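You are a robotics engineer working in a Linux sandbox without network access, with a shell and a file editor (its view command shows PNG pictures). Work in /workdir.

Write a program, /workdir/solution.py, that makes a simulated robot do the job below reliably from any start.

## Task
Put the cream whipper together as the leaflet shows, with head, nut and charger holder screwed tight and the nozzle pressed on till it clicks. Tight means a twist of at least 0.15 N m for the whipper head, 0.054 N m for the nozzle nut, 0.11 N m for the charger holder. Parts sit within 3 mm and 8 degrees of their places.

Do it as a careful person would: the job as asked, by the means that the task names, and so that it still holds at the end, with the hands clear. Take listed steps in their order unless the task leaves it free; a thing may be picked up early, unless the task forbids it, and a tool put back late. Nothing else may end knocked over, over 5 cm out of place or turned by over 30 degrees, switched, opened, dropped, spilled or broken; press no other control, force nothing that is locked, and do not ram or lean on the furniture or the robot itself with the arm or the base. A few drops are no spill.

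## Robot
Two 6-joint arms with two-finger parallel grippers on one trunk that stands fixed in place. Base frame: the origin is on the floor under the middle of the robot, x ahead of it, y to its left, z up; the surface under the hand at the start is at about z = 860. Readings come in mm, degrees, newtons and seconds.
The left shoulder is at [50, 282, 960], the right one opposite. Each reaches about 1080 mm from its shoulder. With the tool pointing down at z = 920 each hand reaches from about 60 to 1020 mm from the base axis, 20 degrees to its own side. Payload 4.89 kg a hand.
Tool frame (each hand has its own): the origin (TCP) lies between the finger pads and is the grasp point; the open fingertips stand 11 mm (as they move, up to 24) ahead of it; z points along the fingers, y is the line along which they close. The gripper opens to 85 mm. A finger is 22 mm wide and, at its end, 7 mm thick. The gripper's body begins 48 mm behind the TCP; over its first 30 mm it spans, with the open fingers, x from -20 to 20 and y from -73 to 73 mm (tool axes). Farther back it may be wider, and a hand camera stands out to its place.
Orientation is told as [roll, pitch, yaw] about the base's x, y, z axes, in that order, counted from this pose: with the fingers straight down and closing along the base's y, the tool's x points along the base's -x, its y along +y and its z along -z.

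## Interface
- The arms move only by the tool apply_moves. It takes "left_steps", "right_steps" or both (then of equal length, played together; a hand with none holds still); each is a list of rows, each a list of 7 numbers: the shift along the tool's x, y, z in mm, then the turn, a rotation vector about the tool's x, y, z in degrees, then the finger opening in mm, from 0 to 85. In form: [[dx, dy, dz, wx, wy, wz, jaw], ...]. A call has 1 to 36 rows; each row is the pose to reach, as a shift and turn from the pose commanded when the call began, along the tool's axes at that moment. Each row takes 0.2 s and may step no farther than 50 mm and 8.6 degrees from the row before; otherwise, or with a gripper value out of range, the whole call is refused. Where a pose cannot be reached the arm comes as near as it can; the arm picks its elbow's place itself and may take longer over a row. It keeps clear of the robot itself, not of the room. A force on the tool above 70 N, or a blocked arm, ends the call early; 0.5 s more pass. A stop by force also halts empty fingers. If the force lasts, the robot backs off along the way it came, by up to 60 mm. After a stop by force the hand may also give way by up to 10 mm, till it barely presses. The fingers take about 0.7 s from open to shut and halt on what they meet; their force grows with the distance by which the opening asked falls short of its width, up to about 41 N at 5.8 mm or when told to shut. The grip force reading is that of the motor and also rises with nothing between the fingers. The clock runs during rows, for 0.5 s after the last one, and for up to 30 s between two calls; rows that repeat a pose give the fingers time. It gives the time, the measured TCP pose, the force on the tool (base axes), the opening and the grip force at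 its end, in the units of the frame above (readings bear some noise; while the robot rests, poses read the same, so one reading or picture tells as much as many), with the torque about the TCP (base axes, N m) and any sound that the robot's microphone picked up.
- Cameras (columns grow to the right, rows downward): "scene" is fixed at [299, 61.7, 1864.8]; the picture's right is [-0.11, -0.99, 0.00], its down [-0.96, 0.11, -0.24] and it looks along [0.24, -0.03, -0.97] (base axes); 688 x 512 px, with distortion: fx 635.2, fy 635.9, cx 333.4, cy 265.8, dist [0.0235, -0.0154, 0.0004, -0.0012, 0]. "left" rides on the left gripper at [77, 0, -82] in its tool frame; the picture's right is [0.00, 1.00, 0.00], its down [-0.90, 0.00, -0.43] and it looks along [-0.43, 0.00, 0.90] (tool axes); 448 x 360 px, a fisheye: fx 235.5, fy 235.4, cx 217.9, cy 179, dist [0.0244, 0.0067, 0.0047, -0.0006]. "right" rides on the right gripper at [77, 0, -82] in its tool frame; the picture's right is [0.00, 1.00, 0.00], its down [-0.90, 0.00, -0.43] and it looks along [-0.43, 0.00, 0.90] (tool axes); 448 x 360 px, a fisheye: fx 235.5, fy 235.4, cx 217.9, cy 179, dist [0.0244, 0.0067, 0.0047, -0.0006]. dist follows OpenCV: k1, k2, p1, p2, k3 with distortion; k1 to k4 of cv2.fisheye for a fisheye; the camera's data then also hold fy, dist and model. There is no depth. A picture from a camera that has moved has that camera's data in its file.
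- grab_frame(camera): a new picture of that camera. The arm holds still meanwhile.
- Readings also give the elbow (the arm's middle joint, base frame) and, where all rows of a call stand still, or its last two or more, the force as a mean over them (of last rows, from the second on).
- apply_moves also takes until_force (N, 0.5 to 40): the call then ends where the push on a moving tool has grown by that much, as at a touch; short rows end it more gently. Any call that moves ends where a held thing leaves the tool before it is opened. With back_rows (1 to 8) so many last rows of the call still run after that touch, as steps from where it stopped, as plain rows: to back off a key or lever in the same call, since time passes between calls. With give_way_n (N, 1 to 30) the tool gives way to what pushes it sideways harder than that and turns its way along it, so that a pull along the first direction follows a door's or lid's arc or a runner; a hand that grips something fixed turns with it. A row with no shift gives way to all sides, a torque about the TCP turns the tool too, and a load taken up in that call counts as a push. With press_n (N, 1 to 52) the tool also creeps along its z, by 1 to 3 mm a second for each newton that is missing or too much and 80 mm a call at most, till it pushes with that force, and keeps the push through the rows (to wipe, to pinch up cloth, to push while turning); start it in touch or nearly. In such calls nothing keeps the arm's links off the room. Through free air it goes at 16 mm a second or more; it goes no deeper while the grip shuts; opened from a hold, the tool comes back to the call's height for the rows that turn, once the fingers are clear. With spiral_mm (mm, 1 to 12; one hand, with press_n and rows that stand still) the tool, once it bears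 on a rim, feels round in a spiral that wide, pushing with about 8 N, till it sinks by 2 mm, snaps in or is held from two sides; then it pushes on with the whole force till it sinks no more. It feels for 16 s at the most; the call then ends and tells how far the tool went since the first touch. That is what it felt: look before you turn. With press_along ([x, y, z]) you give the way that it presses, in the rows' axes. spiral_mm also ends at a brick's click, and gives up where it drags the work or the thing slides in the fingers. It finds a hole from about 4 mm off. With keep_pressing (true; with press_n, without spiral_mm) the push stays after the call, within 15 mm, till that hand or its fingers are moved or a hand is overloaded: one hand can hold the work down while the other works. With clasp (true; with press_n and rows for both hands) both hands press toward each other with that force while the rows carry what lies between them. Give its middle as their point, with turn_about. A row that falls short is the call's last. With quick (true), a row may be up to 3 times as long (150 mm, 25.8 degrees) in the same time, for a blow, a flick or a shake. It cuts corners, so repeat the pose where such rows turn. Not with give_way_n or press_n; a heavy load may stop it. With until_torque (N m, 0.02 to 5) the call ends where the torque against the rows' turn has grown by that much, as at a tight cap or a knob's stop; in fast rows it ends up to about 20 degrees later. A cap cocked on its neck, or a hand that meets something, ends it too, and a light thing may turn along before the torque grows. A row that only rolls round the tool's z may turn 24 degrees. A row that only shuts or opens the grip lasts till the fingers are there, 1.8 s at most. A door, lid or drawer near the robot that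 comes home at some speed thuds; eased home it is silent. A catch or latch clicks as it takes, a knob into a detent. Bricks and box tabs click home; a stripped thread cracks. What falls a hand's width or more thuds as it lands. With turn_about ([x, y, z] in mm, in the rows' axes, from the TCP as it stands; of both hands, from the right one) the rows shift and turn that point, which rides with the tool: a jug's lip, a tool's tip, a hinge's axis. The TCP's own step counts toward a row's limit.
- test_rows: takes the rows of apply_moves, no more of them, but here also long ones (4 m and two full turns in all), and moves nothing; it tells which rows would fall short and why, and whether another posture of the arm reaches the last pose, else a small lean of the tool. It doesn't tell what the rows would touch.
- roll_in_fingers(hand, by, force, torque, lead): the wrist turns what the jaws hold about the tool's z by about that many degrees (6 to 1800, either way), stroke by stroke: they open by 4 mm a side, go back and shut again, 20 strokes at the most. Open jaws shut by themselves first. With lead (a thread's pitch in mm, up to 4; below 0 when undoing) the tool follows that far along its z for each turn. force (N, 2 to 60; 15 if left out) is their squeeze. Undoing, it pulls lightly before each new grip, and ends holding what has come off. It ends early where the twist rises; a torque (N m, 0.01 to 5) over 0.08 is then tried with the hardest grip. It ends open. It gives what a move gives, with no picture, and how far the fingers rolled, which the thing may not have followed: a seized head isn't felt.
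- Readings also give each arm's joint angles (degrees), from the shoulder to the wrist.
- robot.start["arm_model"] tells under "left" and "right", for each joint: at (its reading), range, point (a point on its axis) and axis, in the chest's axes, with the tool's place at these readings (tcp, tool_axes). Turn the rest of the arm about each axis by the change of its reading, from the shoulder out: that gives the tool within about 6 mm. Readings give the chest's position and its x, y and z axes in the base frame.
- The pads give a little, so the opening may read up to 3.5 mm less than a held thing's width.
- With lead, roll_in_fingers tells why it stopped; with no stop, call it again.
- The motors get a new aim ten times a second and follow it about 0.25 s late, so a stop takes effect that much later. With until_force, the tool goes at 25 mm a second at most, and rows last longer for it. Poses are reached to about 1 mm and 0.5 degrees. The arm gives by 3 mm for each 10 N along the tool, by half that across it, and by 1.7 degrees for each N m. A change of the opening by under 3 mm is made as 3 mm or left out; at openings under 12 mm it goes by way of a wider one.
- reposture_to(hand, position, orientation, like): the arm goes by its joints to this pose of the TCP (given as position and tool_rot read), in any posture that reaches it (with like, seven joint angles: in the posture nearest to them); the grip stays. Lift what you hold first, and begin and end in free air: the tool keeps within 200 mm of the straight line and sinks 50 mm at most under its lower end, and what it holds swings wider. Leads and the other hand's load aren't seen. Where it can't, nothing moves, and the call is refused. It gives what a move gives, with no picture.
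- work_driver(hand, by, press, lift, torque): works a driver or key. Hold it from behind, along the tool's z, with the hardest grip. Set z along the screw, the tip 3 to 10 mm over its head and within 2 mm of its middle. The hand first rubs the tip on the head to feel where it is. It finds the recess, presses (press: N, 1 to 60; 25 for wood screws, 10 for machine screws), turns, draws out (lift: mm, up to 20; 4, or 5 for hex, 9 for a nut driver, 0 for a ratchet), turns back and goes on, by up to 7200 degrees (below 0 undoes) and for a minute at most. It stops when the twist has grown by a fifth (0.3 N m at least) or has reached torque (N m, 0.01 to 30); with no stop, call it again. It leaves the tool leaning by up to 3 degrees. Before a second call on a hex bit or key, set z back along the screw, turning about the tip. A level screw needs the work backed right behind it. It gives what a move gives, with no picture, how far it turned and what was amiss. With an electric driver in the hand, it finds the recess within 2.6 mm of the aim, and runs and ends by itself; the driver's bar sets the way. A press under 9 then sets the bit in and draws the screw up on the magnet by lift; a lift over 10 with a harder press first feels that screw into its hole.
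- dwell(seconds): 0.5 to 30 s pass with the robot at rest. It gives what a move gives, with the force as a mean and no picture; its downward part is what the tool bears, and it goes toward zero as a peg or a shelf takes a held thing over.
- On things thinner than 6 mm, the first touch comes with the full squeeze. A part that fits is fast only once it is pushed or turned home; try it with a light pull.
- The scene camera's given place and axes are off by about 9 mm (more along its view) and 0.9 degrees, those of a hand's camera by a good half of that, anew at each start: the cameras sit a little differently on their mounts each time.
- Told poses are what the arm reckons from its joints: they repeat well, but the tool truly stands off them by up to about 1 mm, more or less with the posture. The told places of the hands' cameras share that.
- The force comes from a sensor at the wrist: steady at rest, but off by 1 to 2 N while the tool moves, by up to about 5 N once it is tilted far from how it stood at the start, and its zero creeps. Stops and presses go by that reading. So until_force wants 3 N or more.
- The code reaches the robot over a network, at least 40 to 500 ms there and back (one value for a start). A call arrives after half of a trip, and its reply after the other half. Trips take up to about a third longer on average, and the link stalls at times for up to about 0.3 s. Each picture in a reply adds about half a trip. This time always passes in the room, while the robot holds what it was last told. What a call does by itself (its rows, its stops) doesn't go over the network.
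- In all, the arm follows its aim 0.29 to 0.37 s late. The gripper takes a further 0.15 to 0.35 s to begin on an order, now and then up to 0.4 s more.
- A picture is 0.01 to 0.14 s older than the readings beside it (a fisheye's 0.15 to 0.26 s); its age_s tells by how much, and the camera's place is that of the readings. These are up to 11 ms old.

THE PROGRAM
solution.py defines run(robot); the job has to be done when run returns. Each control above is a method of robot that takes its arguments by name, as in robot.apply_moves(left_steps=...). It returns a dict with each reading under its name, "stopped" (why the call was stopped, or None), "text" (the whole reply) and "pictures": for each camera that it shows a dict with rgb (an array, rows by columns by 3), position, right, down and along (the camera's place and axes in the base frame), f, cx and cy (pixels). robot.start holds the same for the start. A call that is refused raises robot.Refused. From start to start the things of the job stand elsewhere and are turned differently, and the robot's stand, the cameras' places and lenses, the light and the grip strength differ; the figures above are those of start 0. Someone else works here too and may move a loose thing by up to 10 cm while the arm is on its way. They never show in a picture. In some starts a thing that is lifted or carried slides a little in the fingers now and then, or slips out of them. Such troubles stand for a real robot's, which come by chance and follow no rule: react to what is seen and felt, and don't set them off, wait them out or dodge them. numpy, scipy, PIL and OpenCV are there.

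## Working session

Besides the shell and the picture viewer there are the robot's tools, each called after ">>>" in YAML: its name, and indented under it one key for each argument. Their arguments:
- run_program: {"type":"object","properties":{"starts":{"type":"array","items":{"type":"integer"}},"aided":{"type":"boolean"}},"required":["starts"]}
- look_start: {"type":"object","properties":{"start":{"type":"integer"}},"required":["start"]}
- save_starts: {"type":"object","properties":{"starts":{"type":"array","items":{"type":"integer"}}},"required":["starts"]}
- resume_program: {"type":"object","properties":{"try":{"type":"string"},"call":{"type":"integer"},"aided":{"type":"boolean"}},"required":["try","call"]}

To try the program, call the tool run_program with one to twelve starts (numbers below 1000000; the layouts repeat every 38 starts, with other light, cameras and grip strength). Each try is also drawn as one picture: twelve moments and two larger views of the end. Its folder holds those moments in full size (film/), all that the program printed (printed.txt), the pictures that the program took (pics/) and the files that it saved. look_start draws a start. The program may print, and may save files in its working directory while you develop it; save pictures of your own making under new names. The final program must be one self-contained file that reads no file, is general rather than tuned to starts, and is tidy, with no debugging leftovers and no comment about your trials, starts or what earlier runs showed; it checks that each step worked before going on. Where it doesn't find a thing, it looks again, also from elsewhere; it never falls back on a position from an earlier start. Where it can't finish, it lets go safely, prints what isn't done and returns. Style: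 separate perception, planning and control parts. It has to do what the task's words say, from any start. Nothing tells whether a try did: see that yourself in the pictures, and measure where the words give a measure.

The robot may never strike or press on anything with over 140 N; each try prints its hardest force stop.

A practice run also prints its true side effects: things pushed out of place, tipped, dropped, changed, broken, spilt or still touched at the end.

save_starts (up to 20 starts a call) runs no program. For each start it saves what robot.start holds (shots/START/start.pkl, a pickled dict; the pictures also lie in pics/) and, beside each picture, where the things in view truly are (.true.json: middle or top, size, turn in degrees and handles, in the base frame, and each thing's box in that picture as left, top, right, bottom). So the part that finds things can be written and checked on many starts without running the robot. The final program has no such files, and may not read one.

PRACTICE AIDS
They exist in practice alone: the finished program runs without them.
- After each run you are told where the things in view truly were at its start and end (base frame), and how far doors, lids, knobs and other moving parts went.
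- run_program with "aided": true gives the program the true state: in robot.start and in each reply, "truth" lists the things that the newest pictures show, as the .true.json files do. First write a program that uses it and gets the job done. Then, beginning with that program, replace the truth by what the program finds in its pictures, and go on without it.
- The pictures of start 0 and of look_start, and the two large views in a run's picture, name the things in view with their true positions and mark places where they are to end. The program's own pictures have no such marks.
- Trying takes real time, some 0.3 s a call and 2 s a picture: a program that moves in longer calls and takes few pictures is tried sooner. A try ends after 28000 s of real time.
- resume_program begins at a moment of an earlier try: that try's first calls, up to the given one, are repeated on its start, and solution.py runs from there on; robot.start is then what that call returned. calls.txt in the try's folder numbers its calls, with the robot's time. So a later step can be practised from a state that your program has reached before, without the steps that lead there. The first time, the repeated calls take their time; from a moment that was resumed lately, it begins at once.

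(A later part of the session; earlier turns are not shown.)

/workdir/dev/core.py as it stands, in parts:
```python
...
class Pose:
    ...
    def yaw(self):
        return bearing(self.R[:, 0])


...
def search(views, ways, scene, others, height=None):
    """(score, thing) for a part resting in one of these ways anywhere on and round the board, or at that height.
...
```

```bash
cd /workdir && cat src/e_plan.py
```

```text
CAMERA_AT = np.array([77.0, 0.0, -82.0])
LINK_RADIUS, CEILING, CARRY_GAP = 62.0, 1270.0, 30.0
PICK_LEAN, LEANS = 30.0, (0, 20, -20, -35, -50)
LAST_STROKE, FULL_STROKE = 50.0, 360.0
LYING_STATIONS = {"tube": (3, 12), "head": (3,), "nut": (1.5, -2), "nozzle": (1.5, 5, -4, 14),
                  "charger": (24, 32, 40), "holder": (20, 32, 42, 4)}

# A way to take a part; a transfer also has the tool pose in which the part is set down again.
Plan = namedtuple("Plan", "merit arm grasp release", defaults=[None])


def hand_boxes(opening):
    """Lowest and highest corners, in the tool's frame, of boxes round the gripper and its camera."""
    half, tip, wide = opening / 2, fingertip(opening), 63 + 0.14 * opening
    finger = [[(-11, half, tip - 38), (11, half + 7.5, tip)], [(-14, half, tip - 45), (14, half + 19, tip - 28)]]
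    knuckle = [[(-21, half / 2, -50), (21, min(73, half + 42), tip - 45)]]
    body = [[(-22, -wide, -95), (22, wide, -49)], [(-40, -22, -160), (40, 22, -76)],
            [(-31, -35, -160), (31, 35, -76)], [CAMERA_AT - (55, 24, 45), CAMERA_AT + (25, 24, 22)]]
    boxes = [np.multiply(pair, [1, side, 1]) for pair in (finger, knuckle) for side in (1, -1)] + [body]
    return np.sort(np.concatenate(boxes), axis=1)


def corners_of(boxes):
    return np.array([corner for box in boxes for corner in itertools.product(*box.T)])


def spine(arm, angles):
    """Points along the middle of the arm, from the elbow to the gripper."""
    tool, joints, _ = arm.kinematics.forward(angles)
    chain = [joints[2], joints[3], joints[4], joints[5] - tool.axis * 100, joints[5] - tool.axis * 30]
    return np.vstack([np.linspace(a, b, int(np.linalg.norm(b - a) / 50) + 2) for a, b in zip(chain, chain[1:])])


def parking(arm):
    return tool_pose([330, arm.side * 450, 1200])


def parked_twin(arm):
    """Points along the other arm, which is this one's mirror image, as it stands parked."""
    angles = arm.kinematics.solve(parking(arm))
    tool, joints, _ = arm.kinematics.forward(angles)
    ends = [np.linspace(joints[1], joints[2], 9), np.linspace(joints[5], tool.p, 4)]
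    return np.vstack([spine(arm, angles), *ends]) * [1, -1, 1]


def arm_skin(arm, tool, opening):
    """Points on the arm and its hand in a tool pose."""
    hand = [list(itertools.product(*(np.linspace(low, high, int((high - low) / 10) + 2) for low, high in box.T)))
            for box in hand_boxes(opening)]
    ball = LINK_RADIUS * unit(list(itertools.product((-1, -0.3, 0.3, 1), repeat=3)))
    return np.vstack([tool.to_world(np.vstack(hand)), *(spine(arm, arm.kinematics.solve(tool))[:, None] + ball)])


def clearance(arm, tool, opening, obstacles, load=None):
    """The least gap between the arm, with what it holds, and the obstacles; very low if out of reach."""
    angles = arm.kinematics.solve(tool)
    if angles is None:
        return -1000.0
    boxes = hand_boxes(opening)
    gaps = [tool.to_world(corners_of(boxes[4:]))[:, 2].min() - BOARD_TOP]
    if load is not None:
        boxes = np.concatenate([boxes, [[load.skin.min(axis=0), load.skin.max(axis=0)]]])
    near = tool.to_local(obstacles)
    near = near[(np.abs(near - [0, 0, -40]) < 170).all(axis=1)]
    if len(near):
        gaps.append(np.maximum(boxes[:, None, 0] - near, near - boxes[:, None, 1]).max(axis=2).min())
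    links = spine(arm, angles)
    gaps += [cdist(links, obstacles[::3]).min() - LINK_RADIUS, links[:, 2].min() - LINK_RADIUS - BOARD_TOP,
             cdist(links, arm.twin).min() - 3.1 * LINK_RADIUS]
    return float(min(gaps))


def way_up(tool):
    """The steepest direction in which the open fingers slide off a part."""
    closing = tool.R[:, 1]
    return unit(Z - closing * closing[2])


def access(arm, tool, opening, obstacles, enough=12.0):
    """The least gap in a tool pose and on the way up from it, as far as it matters."""
    room = enough
    for rise in (0, 25, 55, 90):
        room = min(room, clearance(arm, tool.shifted(way_up(tool) * rise), opening, obstacles))
        if room < -8:
            break
    return room


def ease_of(arm, tool, wound=False):
    """A small bonus for poses on the arm's own side, with the wrist mid-range or wound back for screwing."""
    angles = arm.kinematics.solve(tool)
    if angles is None:
        return 0.0
    return arm.side * tool.p[1] / 150 - ((arm.stroke(angles) - (320 if wound else 169)) / 150) ** 2


def headroom(arm, scene, opening):
    """The nearest tool pose straight above in which the jaws can go to an opening without meeting anything."""
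    obstacles, widths = scene.obstacles(), np.linspace(arm.opening, opening, 5)
    poses = (arm.aim.shifted(way_up(arm.aim) * rise) for rise in range(0, 121, 12))
    return next((pose for pose in poses if all(clearance(arm, pose, w, obstacles) > 5 for w in widths)), arm.aim)


def find_way(arm, scene, start, goal, opening, load, ceiling=CEILING):
    """Waypoints to a goal: up, across over or round everything in the way, and down; None if there are none.

    A held part is rather taken round a thing than high over it.
    """
    obstacles, far = scene.obstacles(load and load.shape.name), flat_distance(start.p, goal.p) > 110
    above, room = (17, 3) if not far else (85, 20) if load is None else (17, 10)
    hanging = np.vstack([corners_of(hand_boxes(opening))] + ([] if load is None else [load.skin]))
    sideways = heading(bearing(goal.p - start.p) + 90)

    def raised(pose, z):
        heights = np.arange(max(z, pose.p[2]), pose.p[2] - 1e-6, -10)
        return next((pose.at_height(h) for h in heights if arm.reaches(pose.at_height(h))), pose)

    def clear(pose):
        return (pose.to_world(hanging)[:, 2].min() > BOARD_TOP + above
                and clearance(arm, pose, opening, obstacles, load) > room)

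    def leg(first, last):
        angles = arm.kinematics.solve(first)
        return arm.kinematics.path(first, arm.angles if angles is None else angles, last, 25, 15)

    heights = np.arange((min if far else max)(start.p[2], goal.p[2]), ceiling, 12)
    ways = [(z, z, 0, 0) for z in heights]
    ways += [(z + abs(aside) / 5 + (400 if load is None else 40), z, aside, share)
             for z in heights[1::3] for aside in (60, -60, 120, -120) for share in (0.5, 0.2, 0.8)]
    for _, z, aside, share in sorted(ways):
        up, over = raised(start, z), raised(goal, z)
        path, detour = leg(up, over), []
        if path and aside:
            detour = [path[int(share * len(path))].at_height(z).shifted(sideways * aside)]
            if not arm.reaches(detour[0]) or load and scene.leeway(load.carried_by(detour[0]).middle) < 35:
                continue
            path = leg(up, detour[0]) + leg(detour[0], over)
        if path and all(clear(pose) for pose in path[:-1]):
            return [up] * int(up.p[2] > start.p[2] + 0.5) + detour + [over] * int(over.p[2] > goal.p[2] + 0.5) + [goal]
    return None


def route(arm, scene, goal):
    way = find_way(arm, scene, arm.aim, goal, arm.opening, arm.load)
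    if way is None:
        raise Blocked(f"the {arm.name} arm finds no free way")
    return way


def best_transfer(plans, scene, thing):
    """The first of some transfers in which the part can be carried low, else high; or None."""
    def can_carry(plan, ceiling):
        load, (start, goal) = thing.seen_from(plan.grasp), (pose.shifted(Z * 20) for pose in plan[2:])
        return find_way(plan.arm, scene, start, goal, grip_on(load).width, load, ceiling)

    rounds = zip(itertools.tee(itertools.islice(plans, 8)), (BOARD_TOP + 140, CEILING))
    return next((plan for some, ceiling in rounds for plan in some if can_carry(plan, ceiling)), None)


def plan_ascent(arm, scene, goal):
    """A low tool pose beside the whipper from which the held part is raised to the goal, or None.

    It lies well inside the board, so that a part that slips out has a short fall and stays in reach.
    """
    obstacles, bottle = scene.obstacles(), scene.parts["bottle"].pose.p
    held, there = arm.load.carried_by(arm.aim).middle, arm.load.carried_by(goal)
    spots = [bottle + radius * heading(angle) for radius in (70, 90, 108, 135) for angle in range(0, 360, 20)]
    spots.sort(key=lambda p: flat_distance(p, bottle) + flat_distance(p, held) / 2 + 2 * max(0, 95 - scene.leeway(p)))
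    poses = (goal.shifted(spot + Z * height - [*there.middle[:2], there.bottom])
             for spot in spots[:40] for height in (25, 55))
    free = (pose for pose in poses if all(clearance(arm, pose.at_height(z), arm.opening, obstacles, arm.load) > 12
                                          for z in np.linspace(pose.p[2], goal.p[2], 7)))
    return next((pose for pose in itertools.islice(free, 5) if arm.aim.p[2] < pose.p[2] + 70
                 and find_way(arm, scene, arm.aim, pose, arm.opening, arm.load, pose.p[2] + 70)), None)


def viewpoints(arm, scene, thing, count):
    """Tool poses that show a thing close up from different sides, past whatever the hand holds."""
    obstacles = scene.obstacles()
    if thing.shape.name in scene.fitted:
        others, top = [], max(thing.top, scene.top - 25)
    else:
        others, top = scene.others(thing.shape.name), thing.top
    hang, back = (0, 0) if arm.load is None else (arm.load.top - 12, 45)
    best = (0, [])
    for rise in (35, 55, 80, 110, 145, 185):
        good = []
        for yaw in range(0, 360, 30):
            tool = tool_pose([*thing.middle[:2], top + hang + rise], yaw).shifted(heading(yaw) * back)
            hidden = np.any([other.hides(thing.face, tool.to_world(CAMERA_AT)) for other in others], axis=0)
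            if hidden.mean() < 0.2 and clearance(arm, tool, arm.opening, obstacles, arm.load) > 10:
                good.append((arm.kinematics.solve(tool)[5], tool))
        for choice in itertools.combinations(sorted(good, key=lambda entry: entry[0]), count):
            rolls = np.array([roll for roll, _ in choice])
            spread = min(np.diff(rolls).min(), 360 - np.ptp(rolls), 118) - np.abs(rolls).max() / 30
            best = max(best, (spread, choice), key=lambda entry: entry[0])
        if best[0] > 80:
            break
    if not best[1]:
        raise Setback(f"the {arm.name} camera gets no view of the {thing.shape.name}")
    choice = sorted(best[1], key=lambda entry: entry[0], reverse=bool(arm.angles[5] > 0))
    return [tool for _, tool in choice]


def standing_grasp(thing, yaw, lean=0.0, height=None):
    """Jaws on a standing part; leaning ones take a low rim by their lower corners."""
    grip, tool = GRIPS[thing.shape.name], tool_pose([0, 0, 0], yaw, lean)
    corner = 9 * np.sign(lean) if thing.shape in (TUBE, GASKET) else 0
    height = max(grip.height if height is None else height, 0 if corner else 1 + 11 * abs(tool.R[2, 0]))
    return tool.shifted(thing.pose.p + Z * height - tool.to_world([corner, -grip.off_centre, fingertip(grip.width)]))


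def lying_grasp(thing, station, lean, roll, facing=-1):
    """Jaws across a lying part, their leading corner that far from its foot, rolled about its axis."""
    axis, grip = thing.pose.axis, GRIPS[thing.shape.name]
    tool = tool_pose([0, 0, 0], bearing(facing * axis), lean + facing * thing.shape.recline)
    tool = tool.turned(axis * roll, np.zeros(3))
    tips = tool.to_world([(x, y * (grip.opening / 2 + 7), fingertip(grip.width)) for x in (-11, 11) for y in (-1, 1)])
    on_axis, up = thing.pose.p + axis * (station - (tips @ axis).min()), np.cross(facing * axis, tool.R[:, 1])
    lowest = max(thing.bottom + 1.3, thing.middle[2] - 9)
    return tool.shifted(on_axis + up * (lowest - on_axis[2] - tips[:, 2].min()) / up[2])


def end_grasp(thing, aside, lean, side):
    """Jaws on both ends of a lying part, that far beside its axis."""
    yaw, tip = bearing(thing.pose.axis) + 90 * side, fingertip(thing.shape.height)
    tool = tool_pose(thing.middle + heading(yaw) * aside, yaw, lean)
    return tool.at_height(max(thing.bottom + 1.3, thing.middle[2] - 9) + 11 * abs(tool.R[2, 0])) @ Pose(-Z * tip)


def with_lever(thing, obstacles):
    """The obstacles, and what stands out from the part itself."""
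    outside = np.hypot(*thing.shape.skin[:, :2].T) > thing.shape.radius + 1
    return np.vstack([obstacles, thing.skin[outside]])


def room_to_grip(arm, grasp, thing, obstacles, enough=12.0):
    """The least gap while the open jaws come down round a part and shut on it; none if they just failed to."""
    if any(np.linalg.norm(missed.p - grasp.p) < 10 and np.linalg.norm(turn_vector(missed.R.T @ grasp.R)) < 18
           for missed in arm.missed_grasps):
        enough = 0.0
    grip = grip_on(thing.seen_from(grasp))
    room = access(arm, grasp, grip.opening, obstacles, enough)
    return room if room < -8 else min(room, clearance(arm, grasp, grip.width, obstacles) + 1)


def plan_pick(arms, scene, thing):
    """The best way to take a standing part such that the same arm can also fit it."""
    name, plans = thing.shape.name, []
    obstacles = with_lever(thing, scene.obstacles(name))
    above = scene.home(name).shifted(Z * (SEATS[name].entry + CARRY_GAP))
    for arm in arms:
        if not any(arm.reaches(standing_grasp(above, yaw)) for yaw in (0, 90)):
            continue
        for lean in (0, 15, -15, 28, -28) if name == "charger" else (0,):
            for yaw in range(0, 360, 10):
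                grasp = standing_grasp(thing, yaw, lean)
                room = room_to_grip(arm, grasp, thing, obstacles)
                ease = ease_of(arm, grasp, name in THREADS) + arm.side * above.pose.p[1] / 150
                plans += [Plan(room + ease - abs(lean) / 5, arm, grasp)] * int(room > 0)
            if any(plan.merit > 8 for plan in plans):
                break
    return max(plans, key=lambda plan: plan.merit, default=None)


def plan_shift(arms, scene, thing):
    """A transfer, with a leaning hand, of a standing part that an upright hand can't get at; or None."""
    obstacles = with_lever(thing, scene.obstacles(thing.shape.name))
    grasps = [(abs(lean) / 15, standing_grasp(thing, yaw, lean)) for lean in LEANS[1:] for yaw in range(0, 360, 12)]
    plan = best_plan(roomy_grasps(arms, thing, grasps, obstacles), thing.shape.name, -2)
    return best_transfer(set_downs(plan, scene, thing), scene, thing)


def roomy_grasps(arms, thing, grasps, obstacles):
    """Plans for (cost, grasp) pairs; the cheap ones are tried first, till dearer ones can't be better."""
    plans = []
    for cost, grasp in sorted(grasps, key=lambda pair: pair[0]):
        if any(plan.merit > 5.5 - cost / 2 for plan in plans):
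            break
        plans += [Plan(room_to_grip(arm, grasp, thing, obstacles, 5) + ease_of(arm, grasp) / 4 - cost / 2, arm, grasp)
                  for arm in arms]
    return plans


def best_plan(plans, name, least=-8):
    plan = max(plans, key=lambda plan: plan.merit, default=None)
    if plan is None or plan.merit < least:
        raise Setback(f"no hand gets at the {name}")
    return plan


def free_spots(scene, name, near):
    """Places on the board with room all round, the handiest first."""
    grid = level_grid(scene.board, (90, 360), 30).reshape(-1, 3)
    room = cdist(grid[:, :2], np.vstack([thing.skin for thing in scene.others(name)])[::3, :2]).min(axis=1)
    from_whipper = np.linalg.norm(grid - scene.parts["bottle"].pose.p, axis=1)
    cost = (np.linalg.norm(grid - near, axis=1) / 2 + np.abs(from_whipper - 190) + 4 * np.maximum(0, 85 - room)
            + 2 * np.maximum(0, np.abs(scene.board.to_local(grid)[:, 0] + 15) - 45))
    spots = []
    for i in np.argsort(cost):
        if room[i] > max(45, PARTS[name].radius + 25) and all(flat_distance(grid[i], spot) > 50 for spot in spots):
            spots.append(grid[i])
    return spots[:20]


def set_downs(plan, scene, thing):
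    """The transfers that stand a part, taken in this way, on a free spot; the handiest first."""
    arm, name, load = plan.arm, thing.shape.name, thing.seen_from(plan.grasp)
    obstacles = scene.obstacles(name)
    for spot in free_spots(scene, name, thing.middle):
        poses = [upright(spot, yaw) @ load.pose.inverse() for yaw in range(0, 360, 15)]
        for pose in sorted(filter(arm.reaches, poses), key=arm.kinematics.slack, reverse=True):
            if (access(arm, pose, GRIPS[name].opening, obstacles) > 8 and arm.kinematics.slack(pose) > 15
                    and arm.reaches(pose.shifted(Z * 150))):
                yield plan._replace(release=pose)
                break


def leaning_grasps(arms, thing, obstacles):
    """The ways to take a lying part from which it can be stood up, the best first."""
    name, plans = thing.shape.name, []
    for arm, (rank, station), roll in itertools.product(arms, enumerate(LYING_STATIONS[name]), (0, 10, -10)):
        if 0 < station < 35 and not (roll and name == "nut"):
            grasp = lying_grasp(thing, station, PICK_LEAN, roll)
            room = room_to_grip(arm, grasp, thing, obstacles)
            if room > 3:
                plans.append(Plan(room + ease_of(arm, grasp) - rank - abs(roll) / 2, arm, grasp))
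    return sorted(plans, key=lambda plan: -plan.merit)


def plan_erect(arms, scene, thing):
    """A way to take a lying part with a leaning hand and stand it up, or None.

    The charger hardly stands on its neck, so it goes straight to its seat instead.
    """
    plans = leaning_grasps(arms, thing, with_lever(thing, scene.obstacles(thing.shape.name)))[:4]
    if thing.shape is CHARGER:
        return next((plan for plan in plans for way in insertions(plan.arm, scene, thing.seen_from(plan.grasp))
                     if way.merit > 4), None)
    transfers = (way for plan in plans for way in itertools.islice(set_downs(plan, scene, thing), 3))
    return best_transfer(transfers, scene, thing)


def relay_grasps(thing):
    """(cost, grasp, the part's pose with its x to what is to be up) for laying a part down elsewhere."""
    shape = thing.shape
    if thing.upside_down:
        laid = lying(shape, np.zeros(3), 0)
        hold = laid.pose.inverse() @ lying_grasp(laid, shape.height / 2 - 7, PICK_LEAN - shape.recline, 0, facing=1)
        frames = map(thing.pose.spun, range(0, 360, 10))
        return [(0, frame @ hold, frame) for frame in frames
                if frame.to_local(thing.skin)[:, 0].min() > -shape.radius - 0.5]
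    across = itertools.product(enumerate(LYING_STATIONS[shape.name]), LEANS, (0, 12, -12), (1, -1))
    grasps = [(rank / 2 + abs(roll) / 2 + abs(lean) / 15, lying_grasp(thing, station, lean, roll, facing))
              for (rank, station), lean, roll, facing in across]
    grasps += [(3 + abs(aside) / 4 + abs(lean) / 15, end_grasp(thing, aside, lean, side))
               for aside, lean, side in itertools.product((0, 4, -4), LEANS[:4], (1, -1)) if shape is not HEAD]
    return [(cost, grasp, along(thing.pose.p, thing.pose.axis)) for cost, grasp in grasps]


def lay_downs(arms, scene, thing):
    """The transfers that lay a badly placed or overturned part down where it can be stood up."""
    name, obstacles, grasps = thing.shape.name, scene.obstacles(thing.shape.name), relay_grasps(thing)
    plan = best_plan(roomy_grasps(arms, thing, [way[:2] for way in grasps], with_lever(thing, obstacles)), name, -2)
    hold = next(frame.inverse() @ grasp for _, grasp, frame in grasps if grasp is plan.grasp)
    for spot in free_spots(scene, name, thing.middle):
        for azimuth in scene.board.yaw + np.array([0, 45, -45, 90, -90, 135, -135, 180]):
            laid = [lying(thing.shape, spot, azimuth + error) for error in (0, 12, -12)]
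            if (room_to_grip(plan.arm, laid[0].pose @ hold, laid[0], obstacles) > 8
                    and all(leaning_grasps(arms, outcome, obstacles) for outcome in laid)):
                yield plan._replace(release=laid[0].pose @ hold)
                break


def at_the_edge(scene):
    """The parts that could roll off the board, the nearest to its edge first; small ones may only seem to stand."""
    leeway = {name: scene.leeway(thing.middle) for name, thing in scene.parts.items()
              if not thing.standing or thing.shape in (NUT, NOZZLE)}
    return [name for name in sorted(leeway, key=leeway.get) if -3 < leeway[name] < 16]


def plan_handling(arms, scene, name):
    """The next thing to do with a loose part so that it ends standing in a hand."""
    thing = scene.parts[name]
    if thing.standing:
        plan = plan_pick(arms, scene, thing) or plan_shift(arms, scene, thing)
    else:
        plan = None if thing.upside_down else plan_erect(arms, scene, thing)
        plan = plan or best_transfer(lay_downs(arms, scene, thing), scene, thing)
    if plan is None:
        raise Setback(f"there is no room to set the {name} down")
    return plan


def insertions(arm, scene, load):
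    """The ways to hold a part on its seat: best with the wrist wound back if it is to be screwed."""
    name = load.shape.name
    obstacles, home, plans = scene.obstacles(name), scene.home(name).pose, []
    for yaw in range(0, 360, 5 if name in THREADS else 15):
        tool = upright(home.p, yaw) @ load.pose.inverse()
        if arm.reaches(tool.shifted(Z * (SEATS[name].entry + CARRY_GAP))) and arm.reaches(tool):
            angles = arm.kinematics.solve(tool)
            if name in THREADS:
                merit = arm.stroke(angles)
            else:
                merit = access(arm, tool, GRIPS[name].opening, obstacles) - abs(angles[5] - arm.angles[5]) / 150
            plans.append(Plan(merit, arm, tool))
    return plans


def plan_insertion(arm, scene):
    return best_plan(insertions(arm, scene, arm.load), arm.load.shape.name, least=-50).grasp


def plan_regrip(arm, scene, name, wanted=FULL_STROKE, extra=()):
    """A grasp on a part that sits on its seat, with as much of the wanted stroke left as can be."""
    thing, plans = scene.parts[name], []
    obstacles, height = np.vstack([with_lever(thing, scene.obstacles(name)), *extra]), GRIPS[name].height
    if name in THREADS:
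        height = max(height, THREADS[name].lowest + scene.home(name).pose.p[2] - thing.pose.p[2])
    for yaw in range(0, 360, 6):
        grasp = standing_grasp(thing, yaw, height=height)
        angles = arm.kinematics.solve(grasp)
        if angles is not None and arm.stroke(angles) > min(wanted, 150):
            swept = [grasp] if wanted > 90 else [grasp.spun(wanted * k / 2) for k in range(3)]
            room = min(clearance(arm, pose.shifted(Z * 4), GRIPS[name].opening, obstacles) for pose in swept)
            plans.append(Plan(min(room, 9) + min(arm.stroke(angles), wanted) / 60 - abs(angles[5]) / 500, arm, grasp))
    return best_plan(plans, name)


def plan_steadying(arms, scene, name):
    """A grasp on the bottle from the side that leaves the other hand room to screw a part, or None."""
    bottle, plans = scene.parts["bottle"], []
    obstacles, loose = scene.obstacles("bottle"), scene.obstacles(*scene.fitted, name)
    for arm, (lean, height), yaw in itertools.product(arms, ((58, 88), (66, 92), (60, 70)), range(0, 360, 12)):
        grasp = tool_pose(bottle.pose.p + Z * height, yaw, lean) @ Pose(-Z * 7)
        if arm.reaches(grasp):
            before = grasp.shifted(-heading(yaw) * 62)
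            room = min(clearance(arm, grasp, 85, obstacles) + 4, access(arm, before, 85, obstacles),
                       clearance(arm, grasp.shifted(-heading(yaw) * 30), 85, obstacles))
            if room > 7:
                spare = min(25, *(clearance(arm, pose, 85, loose) for pose in (grasp, before)))
                slack = min(arm.kinematics.slack(grasp), 40)
                plans.append(Plan(room + spare / 3 + slack / 8 - 3 * arm.side * heading(yaw)[1], arm, grasp, before))
    for plan in sorted(plans, key=lambda plan: -plan.merit)[:30]:
        other, skin = next(arm for arm in arms if arm is not plan.arm), arm_skin(plan.arm, plan.grasp, 62)
        with contextlib.suppress(Setback):
            regrip = plan_regrip(other, scene, name, extra=[skin])
            angles = np.arange(0, other.stroke(other.kinematics.solve(regrip.grasp)), 30)
            swept = map(regrip.grasp.spun, angles)
            if regrip.merit > 1 and all(access(other, pose, GRIPS[name].opening, skin) > 6 for pose in swept):
                return plan
    return None


def plan_fingering(arm, scene, name, tips, opening, turns=(0,)):
    """Upright tool poses with the fingertips at a point, turned against each other by the given angles."""
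    obstacles, plans = scene.obstacles(name, "bottle", "tube"), []
    for yaw in range(0, 360, 15):
        poses = [tool_pose(tips + Z * fingertip(opening), yaw + angle) for angle in turns]
        merit = min(access(arm, pose, opening, obstacles) + ease_of(arm, pose) for pose in poses)
        plans.append(Plan(merit, arm, poses))
    return best_plan(plans, name).grasp
```

```bash
cd /workdir && cat > /tmp/g1.py <<'E'
import re,glob,numpy as np
rows=[]
for f in sorted(glob.glob('runs/0[2-4]*/log.txt')):
    L=[re.sub(' +',' ',l) for l in open(f)]
    for i,l in enumerate(L):
        if ' track ' in l and 'gasket' in l and i+2<len(L) and 'until_for=6' in L[i+1] and 'mv' in L[i+2]:
            pl=[x for x in L[max(0,i-4):i] if 'plan_handling gasket' in x]
            if not pl: continue
            m=re.search(r'\[([ \-\d.]+)\] yaw(-?\d+)',pl[-1].split('merit')[1]); p=np.array(m.group(1).split(),float); yaw=float(m.group(2))
            def pos(x):
                a=re.search(r'mv \w \d+ (?:\S+=\S+ )?\[([^\]]+)\].*F \[([^\]]+)\].* w (\S+)(.*)',x); return np.array(a.group(1).split(','),float),np.array(a.group(2).split(','),float),float(a.group(3)),a.group(4).strip()
            a,b=pos(L[i+1]),pos(L[i+2])
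            m=re.search(r'gasket \[([ \-\d.]+)\].*true d\[([ \-\d.]+)\] z\[([^\]]+)',l)
            if not m: continue
            c=np.array(m.group(1).split(),float)[:2]-np.array(m.group(2).split(),float)
            off=np.linalg.norm(a[0][:2]-c)
            rows.append((f[5:-8],L[i+1].split()[3],p[2],a[0][2],round(off,1),b[0][2],b[1][2],b[2],m.group(3),b[3][:30]))
for r in rows[-110:]: print(*r)
E
python3 /tmp/g1.py; grep -h -i "force" runs/041_start165/printed.txt | cut -c1-400
```

```text
033_start39 l 914.7 914.8 16.9 914.9 0.2 9.6 890.0, 894.0 
033_start41 l 914.7 915.2 16.0 915.2 0.2 10.4 890.0, 894.0 
033_start43 l 914.7 914.5 16.2 914.5 0.6 9.7 890.0, 894.0 
033_start46 l 914.7 914.8 16.0 914.8 -0.1 10.4 890.0, 894.0 
033_start47 l 914.7 914.6 17.6 914.6 0.5 10.5 890.0, 894.0 
033_start50 l 914.7 914.7 16.3 914.7 0.6 10.1 890.0, 894.0 
033_start52 l 914.7 914.9 17.3 914.9 0.9 10.4 890.0, 894.0 
034_start41 l 914.7 914.5 15.8 914.4 0.5 10.4 890.0, 894.0 
034_start49 l 914.7 914.8 17.1 914.8 0.0 9.6 890.0, 894.0 
034_start50 l 914.7 914.5 16.7 914.6 0.1 10.1 890.0, 894.0 
034_start51 l 914.7 914.4 16.6 914.7 1.1 10.4 890.0, 894.0 
034_start53 r 914.7 914.4 16.6 914.5 -0.2 9.9 890.0, 894.0 
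034_start54 l 914.7 914.7 15.8 914.8 1.0 9.2 890.0, 894.0 
034_start55 l 914.7 914.4 16.7 914.5 0.5 10.5 890.0, 894.0 
034_start56 l 914.7 914.4 16.9 914.4 0.3 10.4 890.0, 894.0 
034_start57 l 914.7 914.8 16.4 914.8 0.2 9.5 890.0, 894.0 
035_start54 l 914.7 914.5 16.8 914.7 0.8 9.2 890.0, 894.0 
035_start76 l 914.7 914.2 17.1 914.3 0.7 9.8 890.0, 894.0 
035_start77 l 914.7 914.3 16.5 914.4 0.0 9.6 890.0, 894.0 
035_start78 l 914.7 915.1 17.2 915.1 0.5 10.4 890.0, 894.0 
035_start78 l 896.7 896.8 17.1 896.8 0.6 10.1 872.0, 876.0 
035_start80 l 914.7 914.8 16.9 914.8 0.4 10.6 890.0, 894.0 
035_start82 l 914.7 914.5 16.5 914.5 0.8 9.6 890.0, 894.0 
035_start83 l 914.7 915.0 16.6 914.9 -0.1 10.5 890.0, 894.0 
035_start83 l 896.7 896.6 16.7 896.7 0.0 10.5 872.0, 876.0 
035_start86 l 914.7 914.9 16.5 914.9 0.1 10.2 890.0, 894.0 
035_start86 l 896.7 897.4 16.5 896.4 0.4 9.9 872.0, 876.0 
035_start88 l 914.7 914.6 16.0 914.6 0.7 9.9 890.0, 894.0 
036_start49 l 915.0 914.7 17.6 914.7 -0.1 9.6 890.0, 894.0 
036_start51 l 915.0 914.8 16.2 914.8 0.4 10.4 890.0, 894.0 
036_start51 l 897.0 896.8 17.7 896.8 0.7 10.4 872.0, 876.0 
036_start54 l 915.0 915.1 16.2 915.2 1.1 9.2 890.0, 894.0 
036_start54 r 898.3 898.3 17.6 899.4 2.6 5.6 872.0, 876.0 
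036_start54 r 898.3 898.7 18.0 899.2 1.5 5.6 872.0, 876.0 
036_start54 r 898.3 898.2 17.2 899.3 2.9 5.6 872.0, 876.0 
036_start76 l 915.0 915.0 16.8 915.0 0.2 9.8 890.0, 894.0 
036_start77 l 915.0 915.5 17.0 915.5 -0.2 9.6 890.0, 894.0 
036_start77 l 897.0 897.1 16.6 897.1 -0.5 9.6 872.0, 876.0 
036_start77 l 898.3 898.5 17.7 899.3 2.4 6.0 872.0, 876.0 
036_start77 l 898.3 898.7 16.9 899.3 2.0 5.6 872.0, 876.0 
036_start77 l 898.3 898.4 16.4 899.3 3.2 6.0 872.0, 876.0 
036_start77 l 898.3 898.3 16.9 899.5 2.8 6.0 872.0, 876.0 
036_start80 l 915.0 914.8 16.5 914.8 0.4 10.6 890.0, 894.0 
036_start80 l 898.3 898.2 17.6 898.7 2.2 5.6 872.0, 876.0 
036_start82 l 915.0 914.8 16.4 914.8 0.8 9.6 890.0, 894.0 
036_start83 l 915.0 915.2 16.3 915.3 -0.1 10.5 890.0, 894.0 
036_start83 l 897.0 896.6 16.3 896.8 0.2 10.1 872.0, 876.0 
036_start86 l 915.0 914.8 16.3 914.8 -0.1 10.2 890.0, 894.0 
036_start88 l 915.0 915.2 16.4 915.1 -0.6 9.9 890.0, 894.0 
038_start114 l 915.0 914.6 16.9 914.6 0.2 9.7 890.0, 894.0 
038_start115 l 915.0 914.6 16.8 914.6 0.2 9.6 890.0, 894.0 
038_start116 l 915.0 915.5 16.5 915.7 0.9 10.5 890.0, 894.0 
038_start117 l 915.0 915.0 16.4 915.0 -0.1 10.3 890.0, 894.0 
038_start118 l 915.0 915.2 17.2 915.2 0.4 10.5 890.0, 894.0 
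038_start119 l 915.0 914.7 16.5 914.7 1.1 9.7 890.0, 894.0 
038_start120 l 915.0 915.3 18.2 915.3 0.0 10.0 890.0, 894.0 
038_start121 l 915.0 915.4 16.7 915.4 0.1 10.4 890.0, 894.0 
038_start122 l 915.0 915.2 16.9 915.4 0.3 10.5 890.0, 894.0 
038_start123 l 915.0 914.5 17.3 914.5 -0.3 10.5 890.0, 894.0 
038_start49 l 915.0 915.0 17.6 915.0 -0.2 9.9 890.0, 894.0 
038_start88 l 915.0 914.5 16.7 914.5 0.1 9.9 890.0, 894.0 
039_start124 l 915.0 915.1 16.8 915.1 -0.3 10.5 890.0, 894.0 
039_start125 l 915.0 914.9 15.7 914.9 0.4 9.6 890.0, 894.0 
039_start126 l 915.0 914.7 16.6 914.7 0.7 10.4 890.0, 894.0 
039_start127 l 915.0 915.5 16.3 915.9 0.4 10.2 890.0, 894.0 
039_start128 l 915.0 915.0 17.5 915.2 1.0 10.6 890.0, 894.0 
039_start129 r 915.0 915.0 16.5 915.1 -0.2 10.1 890.0, 894.0 
039_start130 l 915.0 915.1 16.4 915.1 0.2 9.7 890.0, 894.0 
039_start131 l 915.0 915.0 17.2 915.1 0.5 10.4 890.0, 894.0 
039_start132 l 915.0 914.7 16.7 914.7 -0.3 10.4 890.0, 894.0 
039_start133 l 915.0 914.8 17.0 914.8 0.0 9.6 890.0, 894.0 
039_start152 l 915.0 915.2 16.5 915.2 0.5 9.7 890.0, 894.0 
039_start153 l 915.0 915.5 17.7 915.6 0.8 9.6 890.0, 894.0 
041_start165 l 915.0 915.6 16.6 917.4 2.8 0.0 890.0, 894.0 stopped in row 1 (left hand): 
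041_start165 l 915.0 915.0 17.2 915.0 0.3 10.4 890.0, 894.0 
041_start166 l 915.0 914.7 16.9 914.9 1.1 10.3 890.0, 894.0 
041_start167 r 915.0 915.4 16.3 915.5 0.2 9.9 890.0, 894.0 
041_start168 l 915.0 915.3 17.8 915.4 -0.1 9.2 890.0, 894.0 
041_start169 l 915.0 914.8 17.0 914.9 -0.5 10.4 890.0, 894.0 
041_start170 l 915.0 914.6 16.2 914.6 0.8 10.3 890.0, 894.0 
041_start171 l 915.0 914.9 16.8 914.9 -0.2 9.5 890.0, 894.0 
041_start190 l 915.0 914.4 17.5 914.3 -0.1 9.6 890.0, 894.0 
041_start191 l 915.0 914.7 16.9 914.7 0.0 9.7 890.0, 894.0 
041_start192 l 915.0 915.0 16.7 915.1 0.8 10.4 890.0, 894.0 
041_start193 l 915.0 915.0 16.7 915.0 1.0 10.4 890.0, 894.0 
041_start198 l 915.0 915.1 17.0 915.2 0.8 10.5 890.0, 894.0 
```

```bash
cd /workdir && cat > solution.py <<'E'
def run(robot):
    def mv(rows,**k):
        r=robot.apply_moves(left_steps=rows,**k); print(r['left_position'],r['left_ft_force'],r['left_grip_width'],r['stopped']); return r
    print(robot.start['left_position'])
    mv([[0,0,k,0,0,0,20] for k in (1,2,3,4,4)],until_force=3)
    mv([[0,0,0,0,0,0,0]])
    mv([[0,0,-k,0,0,0,0] for k in (2,6,12,20,20)])
    robot.grab_frame(camera='left')
E
```

```text
(no output)
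```

>>> resume_program:
  try: "041_start165"
  call: 69

```text
start 165: the program ran to its end; ended at 178 s after 4 calls; force stops 0; side effects: cw gasket is still touched; picture: runs/042_start165/film.png
truly, at the start (base frame, mm): whipper bottle middle [548.0, 16.0, 939.0], turned -41.0 degrees; measuring tube middle [407.0, 169.0, 898.0], turned 56.0 degrees; head gasket middle [465.0, 296.0, 892.0], turned -93.0 degrees; gas charger middle [470.0, -190.0, 904.0], turned 4.0 degrees; whipper head middle [580.0, 254.0, 894.0], turned 178.0 degrees; nozzle nut middle [406.0, 98.0, 881.0], turned -93.0 degrees; piping nozzle middle [522.0, -82.0, 880.0], turned 127.0 degrees; charger holder middle [428.0, 1.0, 886.0], turned -117.0 degrees; juice glass middle [718.0, 321.0, 903.0], turned 87.0 degrees; dairy board middle [505.0, 74.0, 875.0], turned -93.0 degrees; juice glass middle [723.0, 420.0, 903.0], turned 87.0 degrees; leaflet middle [755.0, 48.0, 993.0], turned -93.0 degrees; walnut middle [680.0, -254.0, 879.0], turned 140.0 degrees; walnut middle [681.0, -293.0, 880.0], turned 94.0 degrees
truly, at the end (base frame, mm): whipper bottle middle [548.0, 16.0, 939.0], turned -41.0 degrees; measuring tube middle [547.0, 16.0, 991.0], turned 40.0 degrees; head gasket middle [465.0, 296.0, 912.0], turned -92.0 degrees; gas charger middle [470.0, -190.0, 904.0], turned 4.0 degrees; whipper head middle [580.0, 254.0, 894.0], turned 178.0 degrees; nozzle nut middle [410.0, 98.0, 881.0], turned -6.0 degrees; piping nozzle middle [523.0, -81.0, 880.0], turned 41.0 degrees; charger holder middle [426.0, -2.0, 886.0], turned -114.0 degrees; dairy board middle [505.0, 74.0, 875.0], turned -93.0 degrees; juice glass middle [718.0, 321.0, 903.0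], turned 87.0 degrees; juice glass middle [723.0, 420.0, 903.0], turned 87.0 degrees; raclette cheese slice middle [468.0, 664.0, 868.0]; cheese plate middle [506.0, 662.0, 864.0], turned 87.0 degrees; raclette cheese slice middle [544.0, 660.0, 868.0]; orange half middle [833.0, 319.0, 892.0], turned 87.0 degrees; raclette pan middle [650.0, 626.0, 871.0], turned -3.0 degrees
[465.1, 312.6, 915.5]
[465.0, 312.3, 913.9] [-0.3, -0.3, 0.5] 20.0 stopped in row 4 (left hand): the force on the tool changed by as much as was asked; the commanded pose now lies on the row's line, as far along as the tool got
[465.0, 312.3, 914.0] [-0.4, -0.1, 0.8] 10.4 None
[465.0, 312.4, 934.2] [-0.1, -0.1, -0.1] 10.4 None
```

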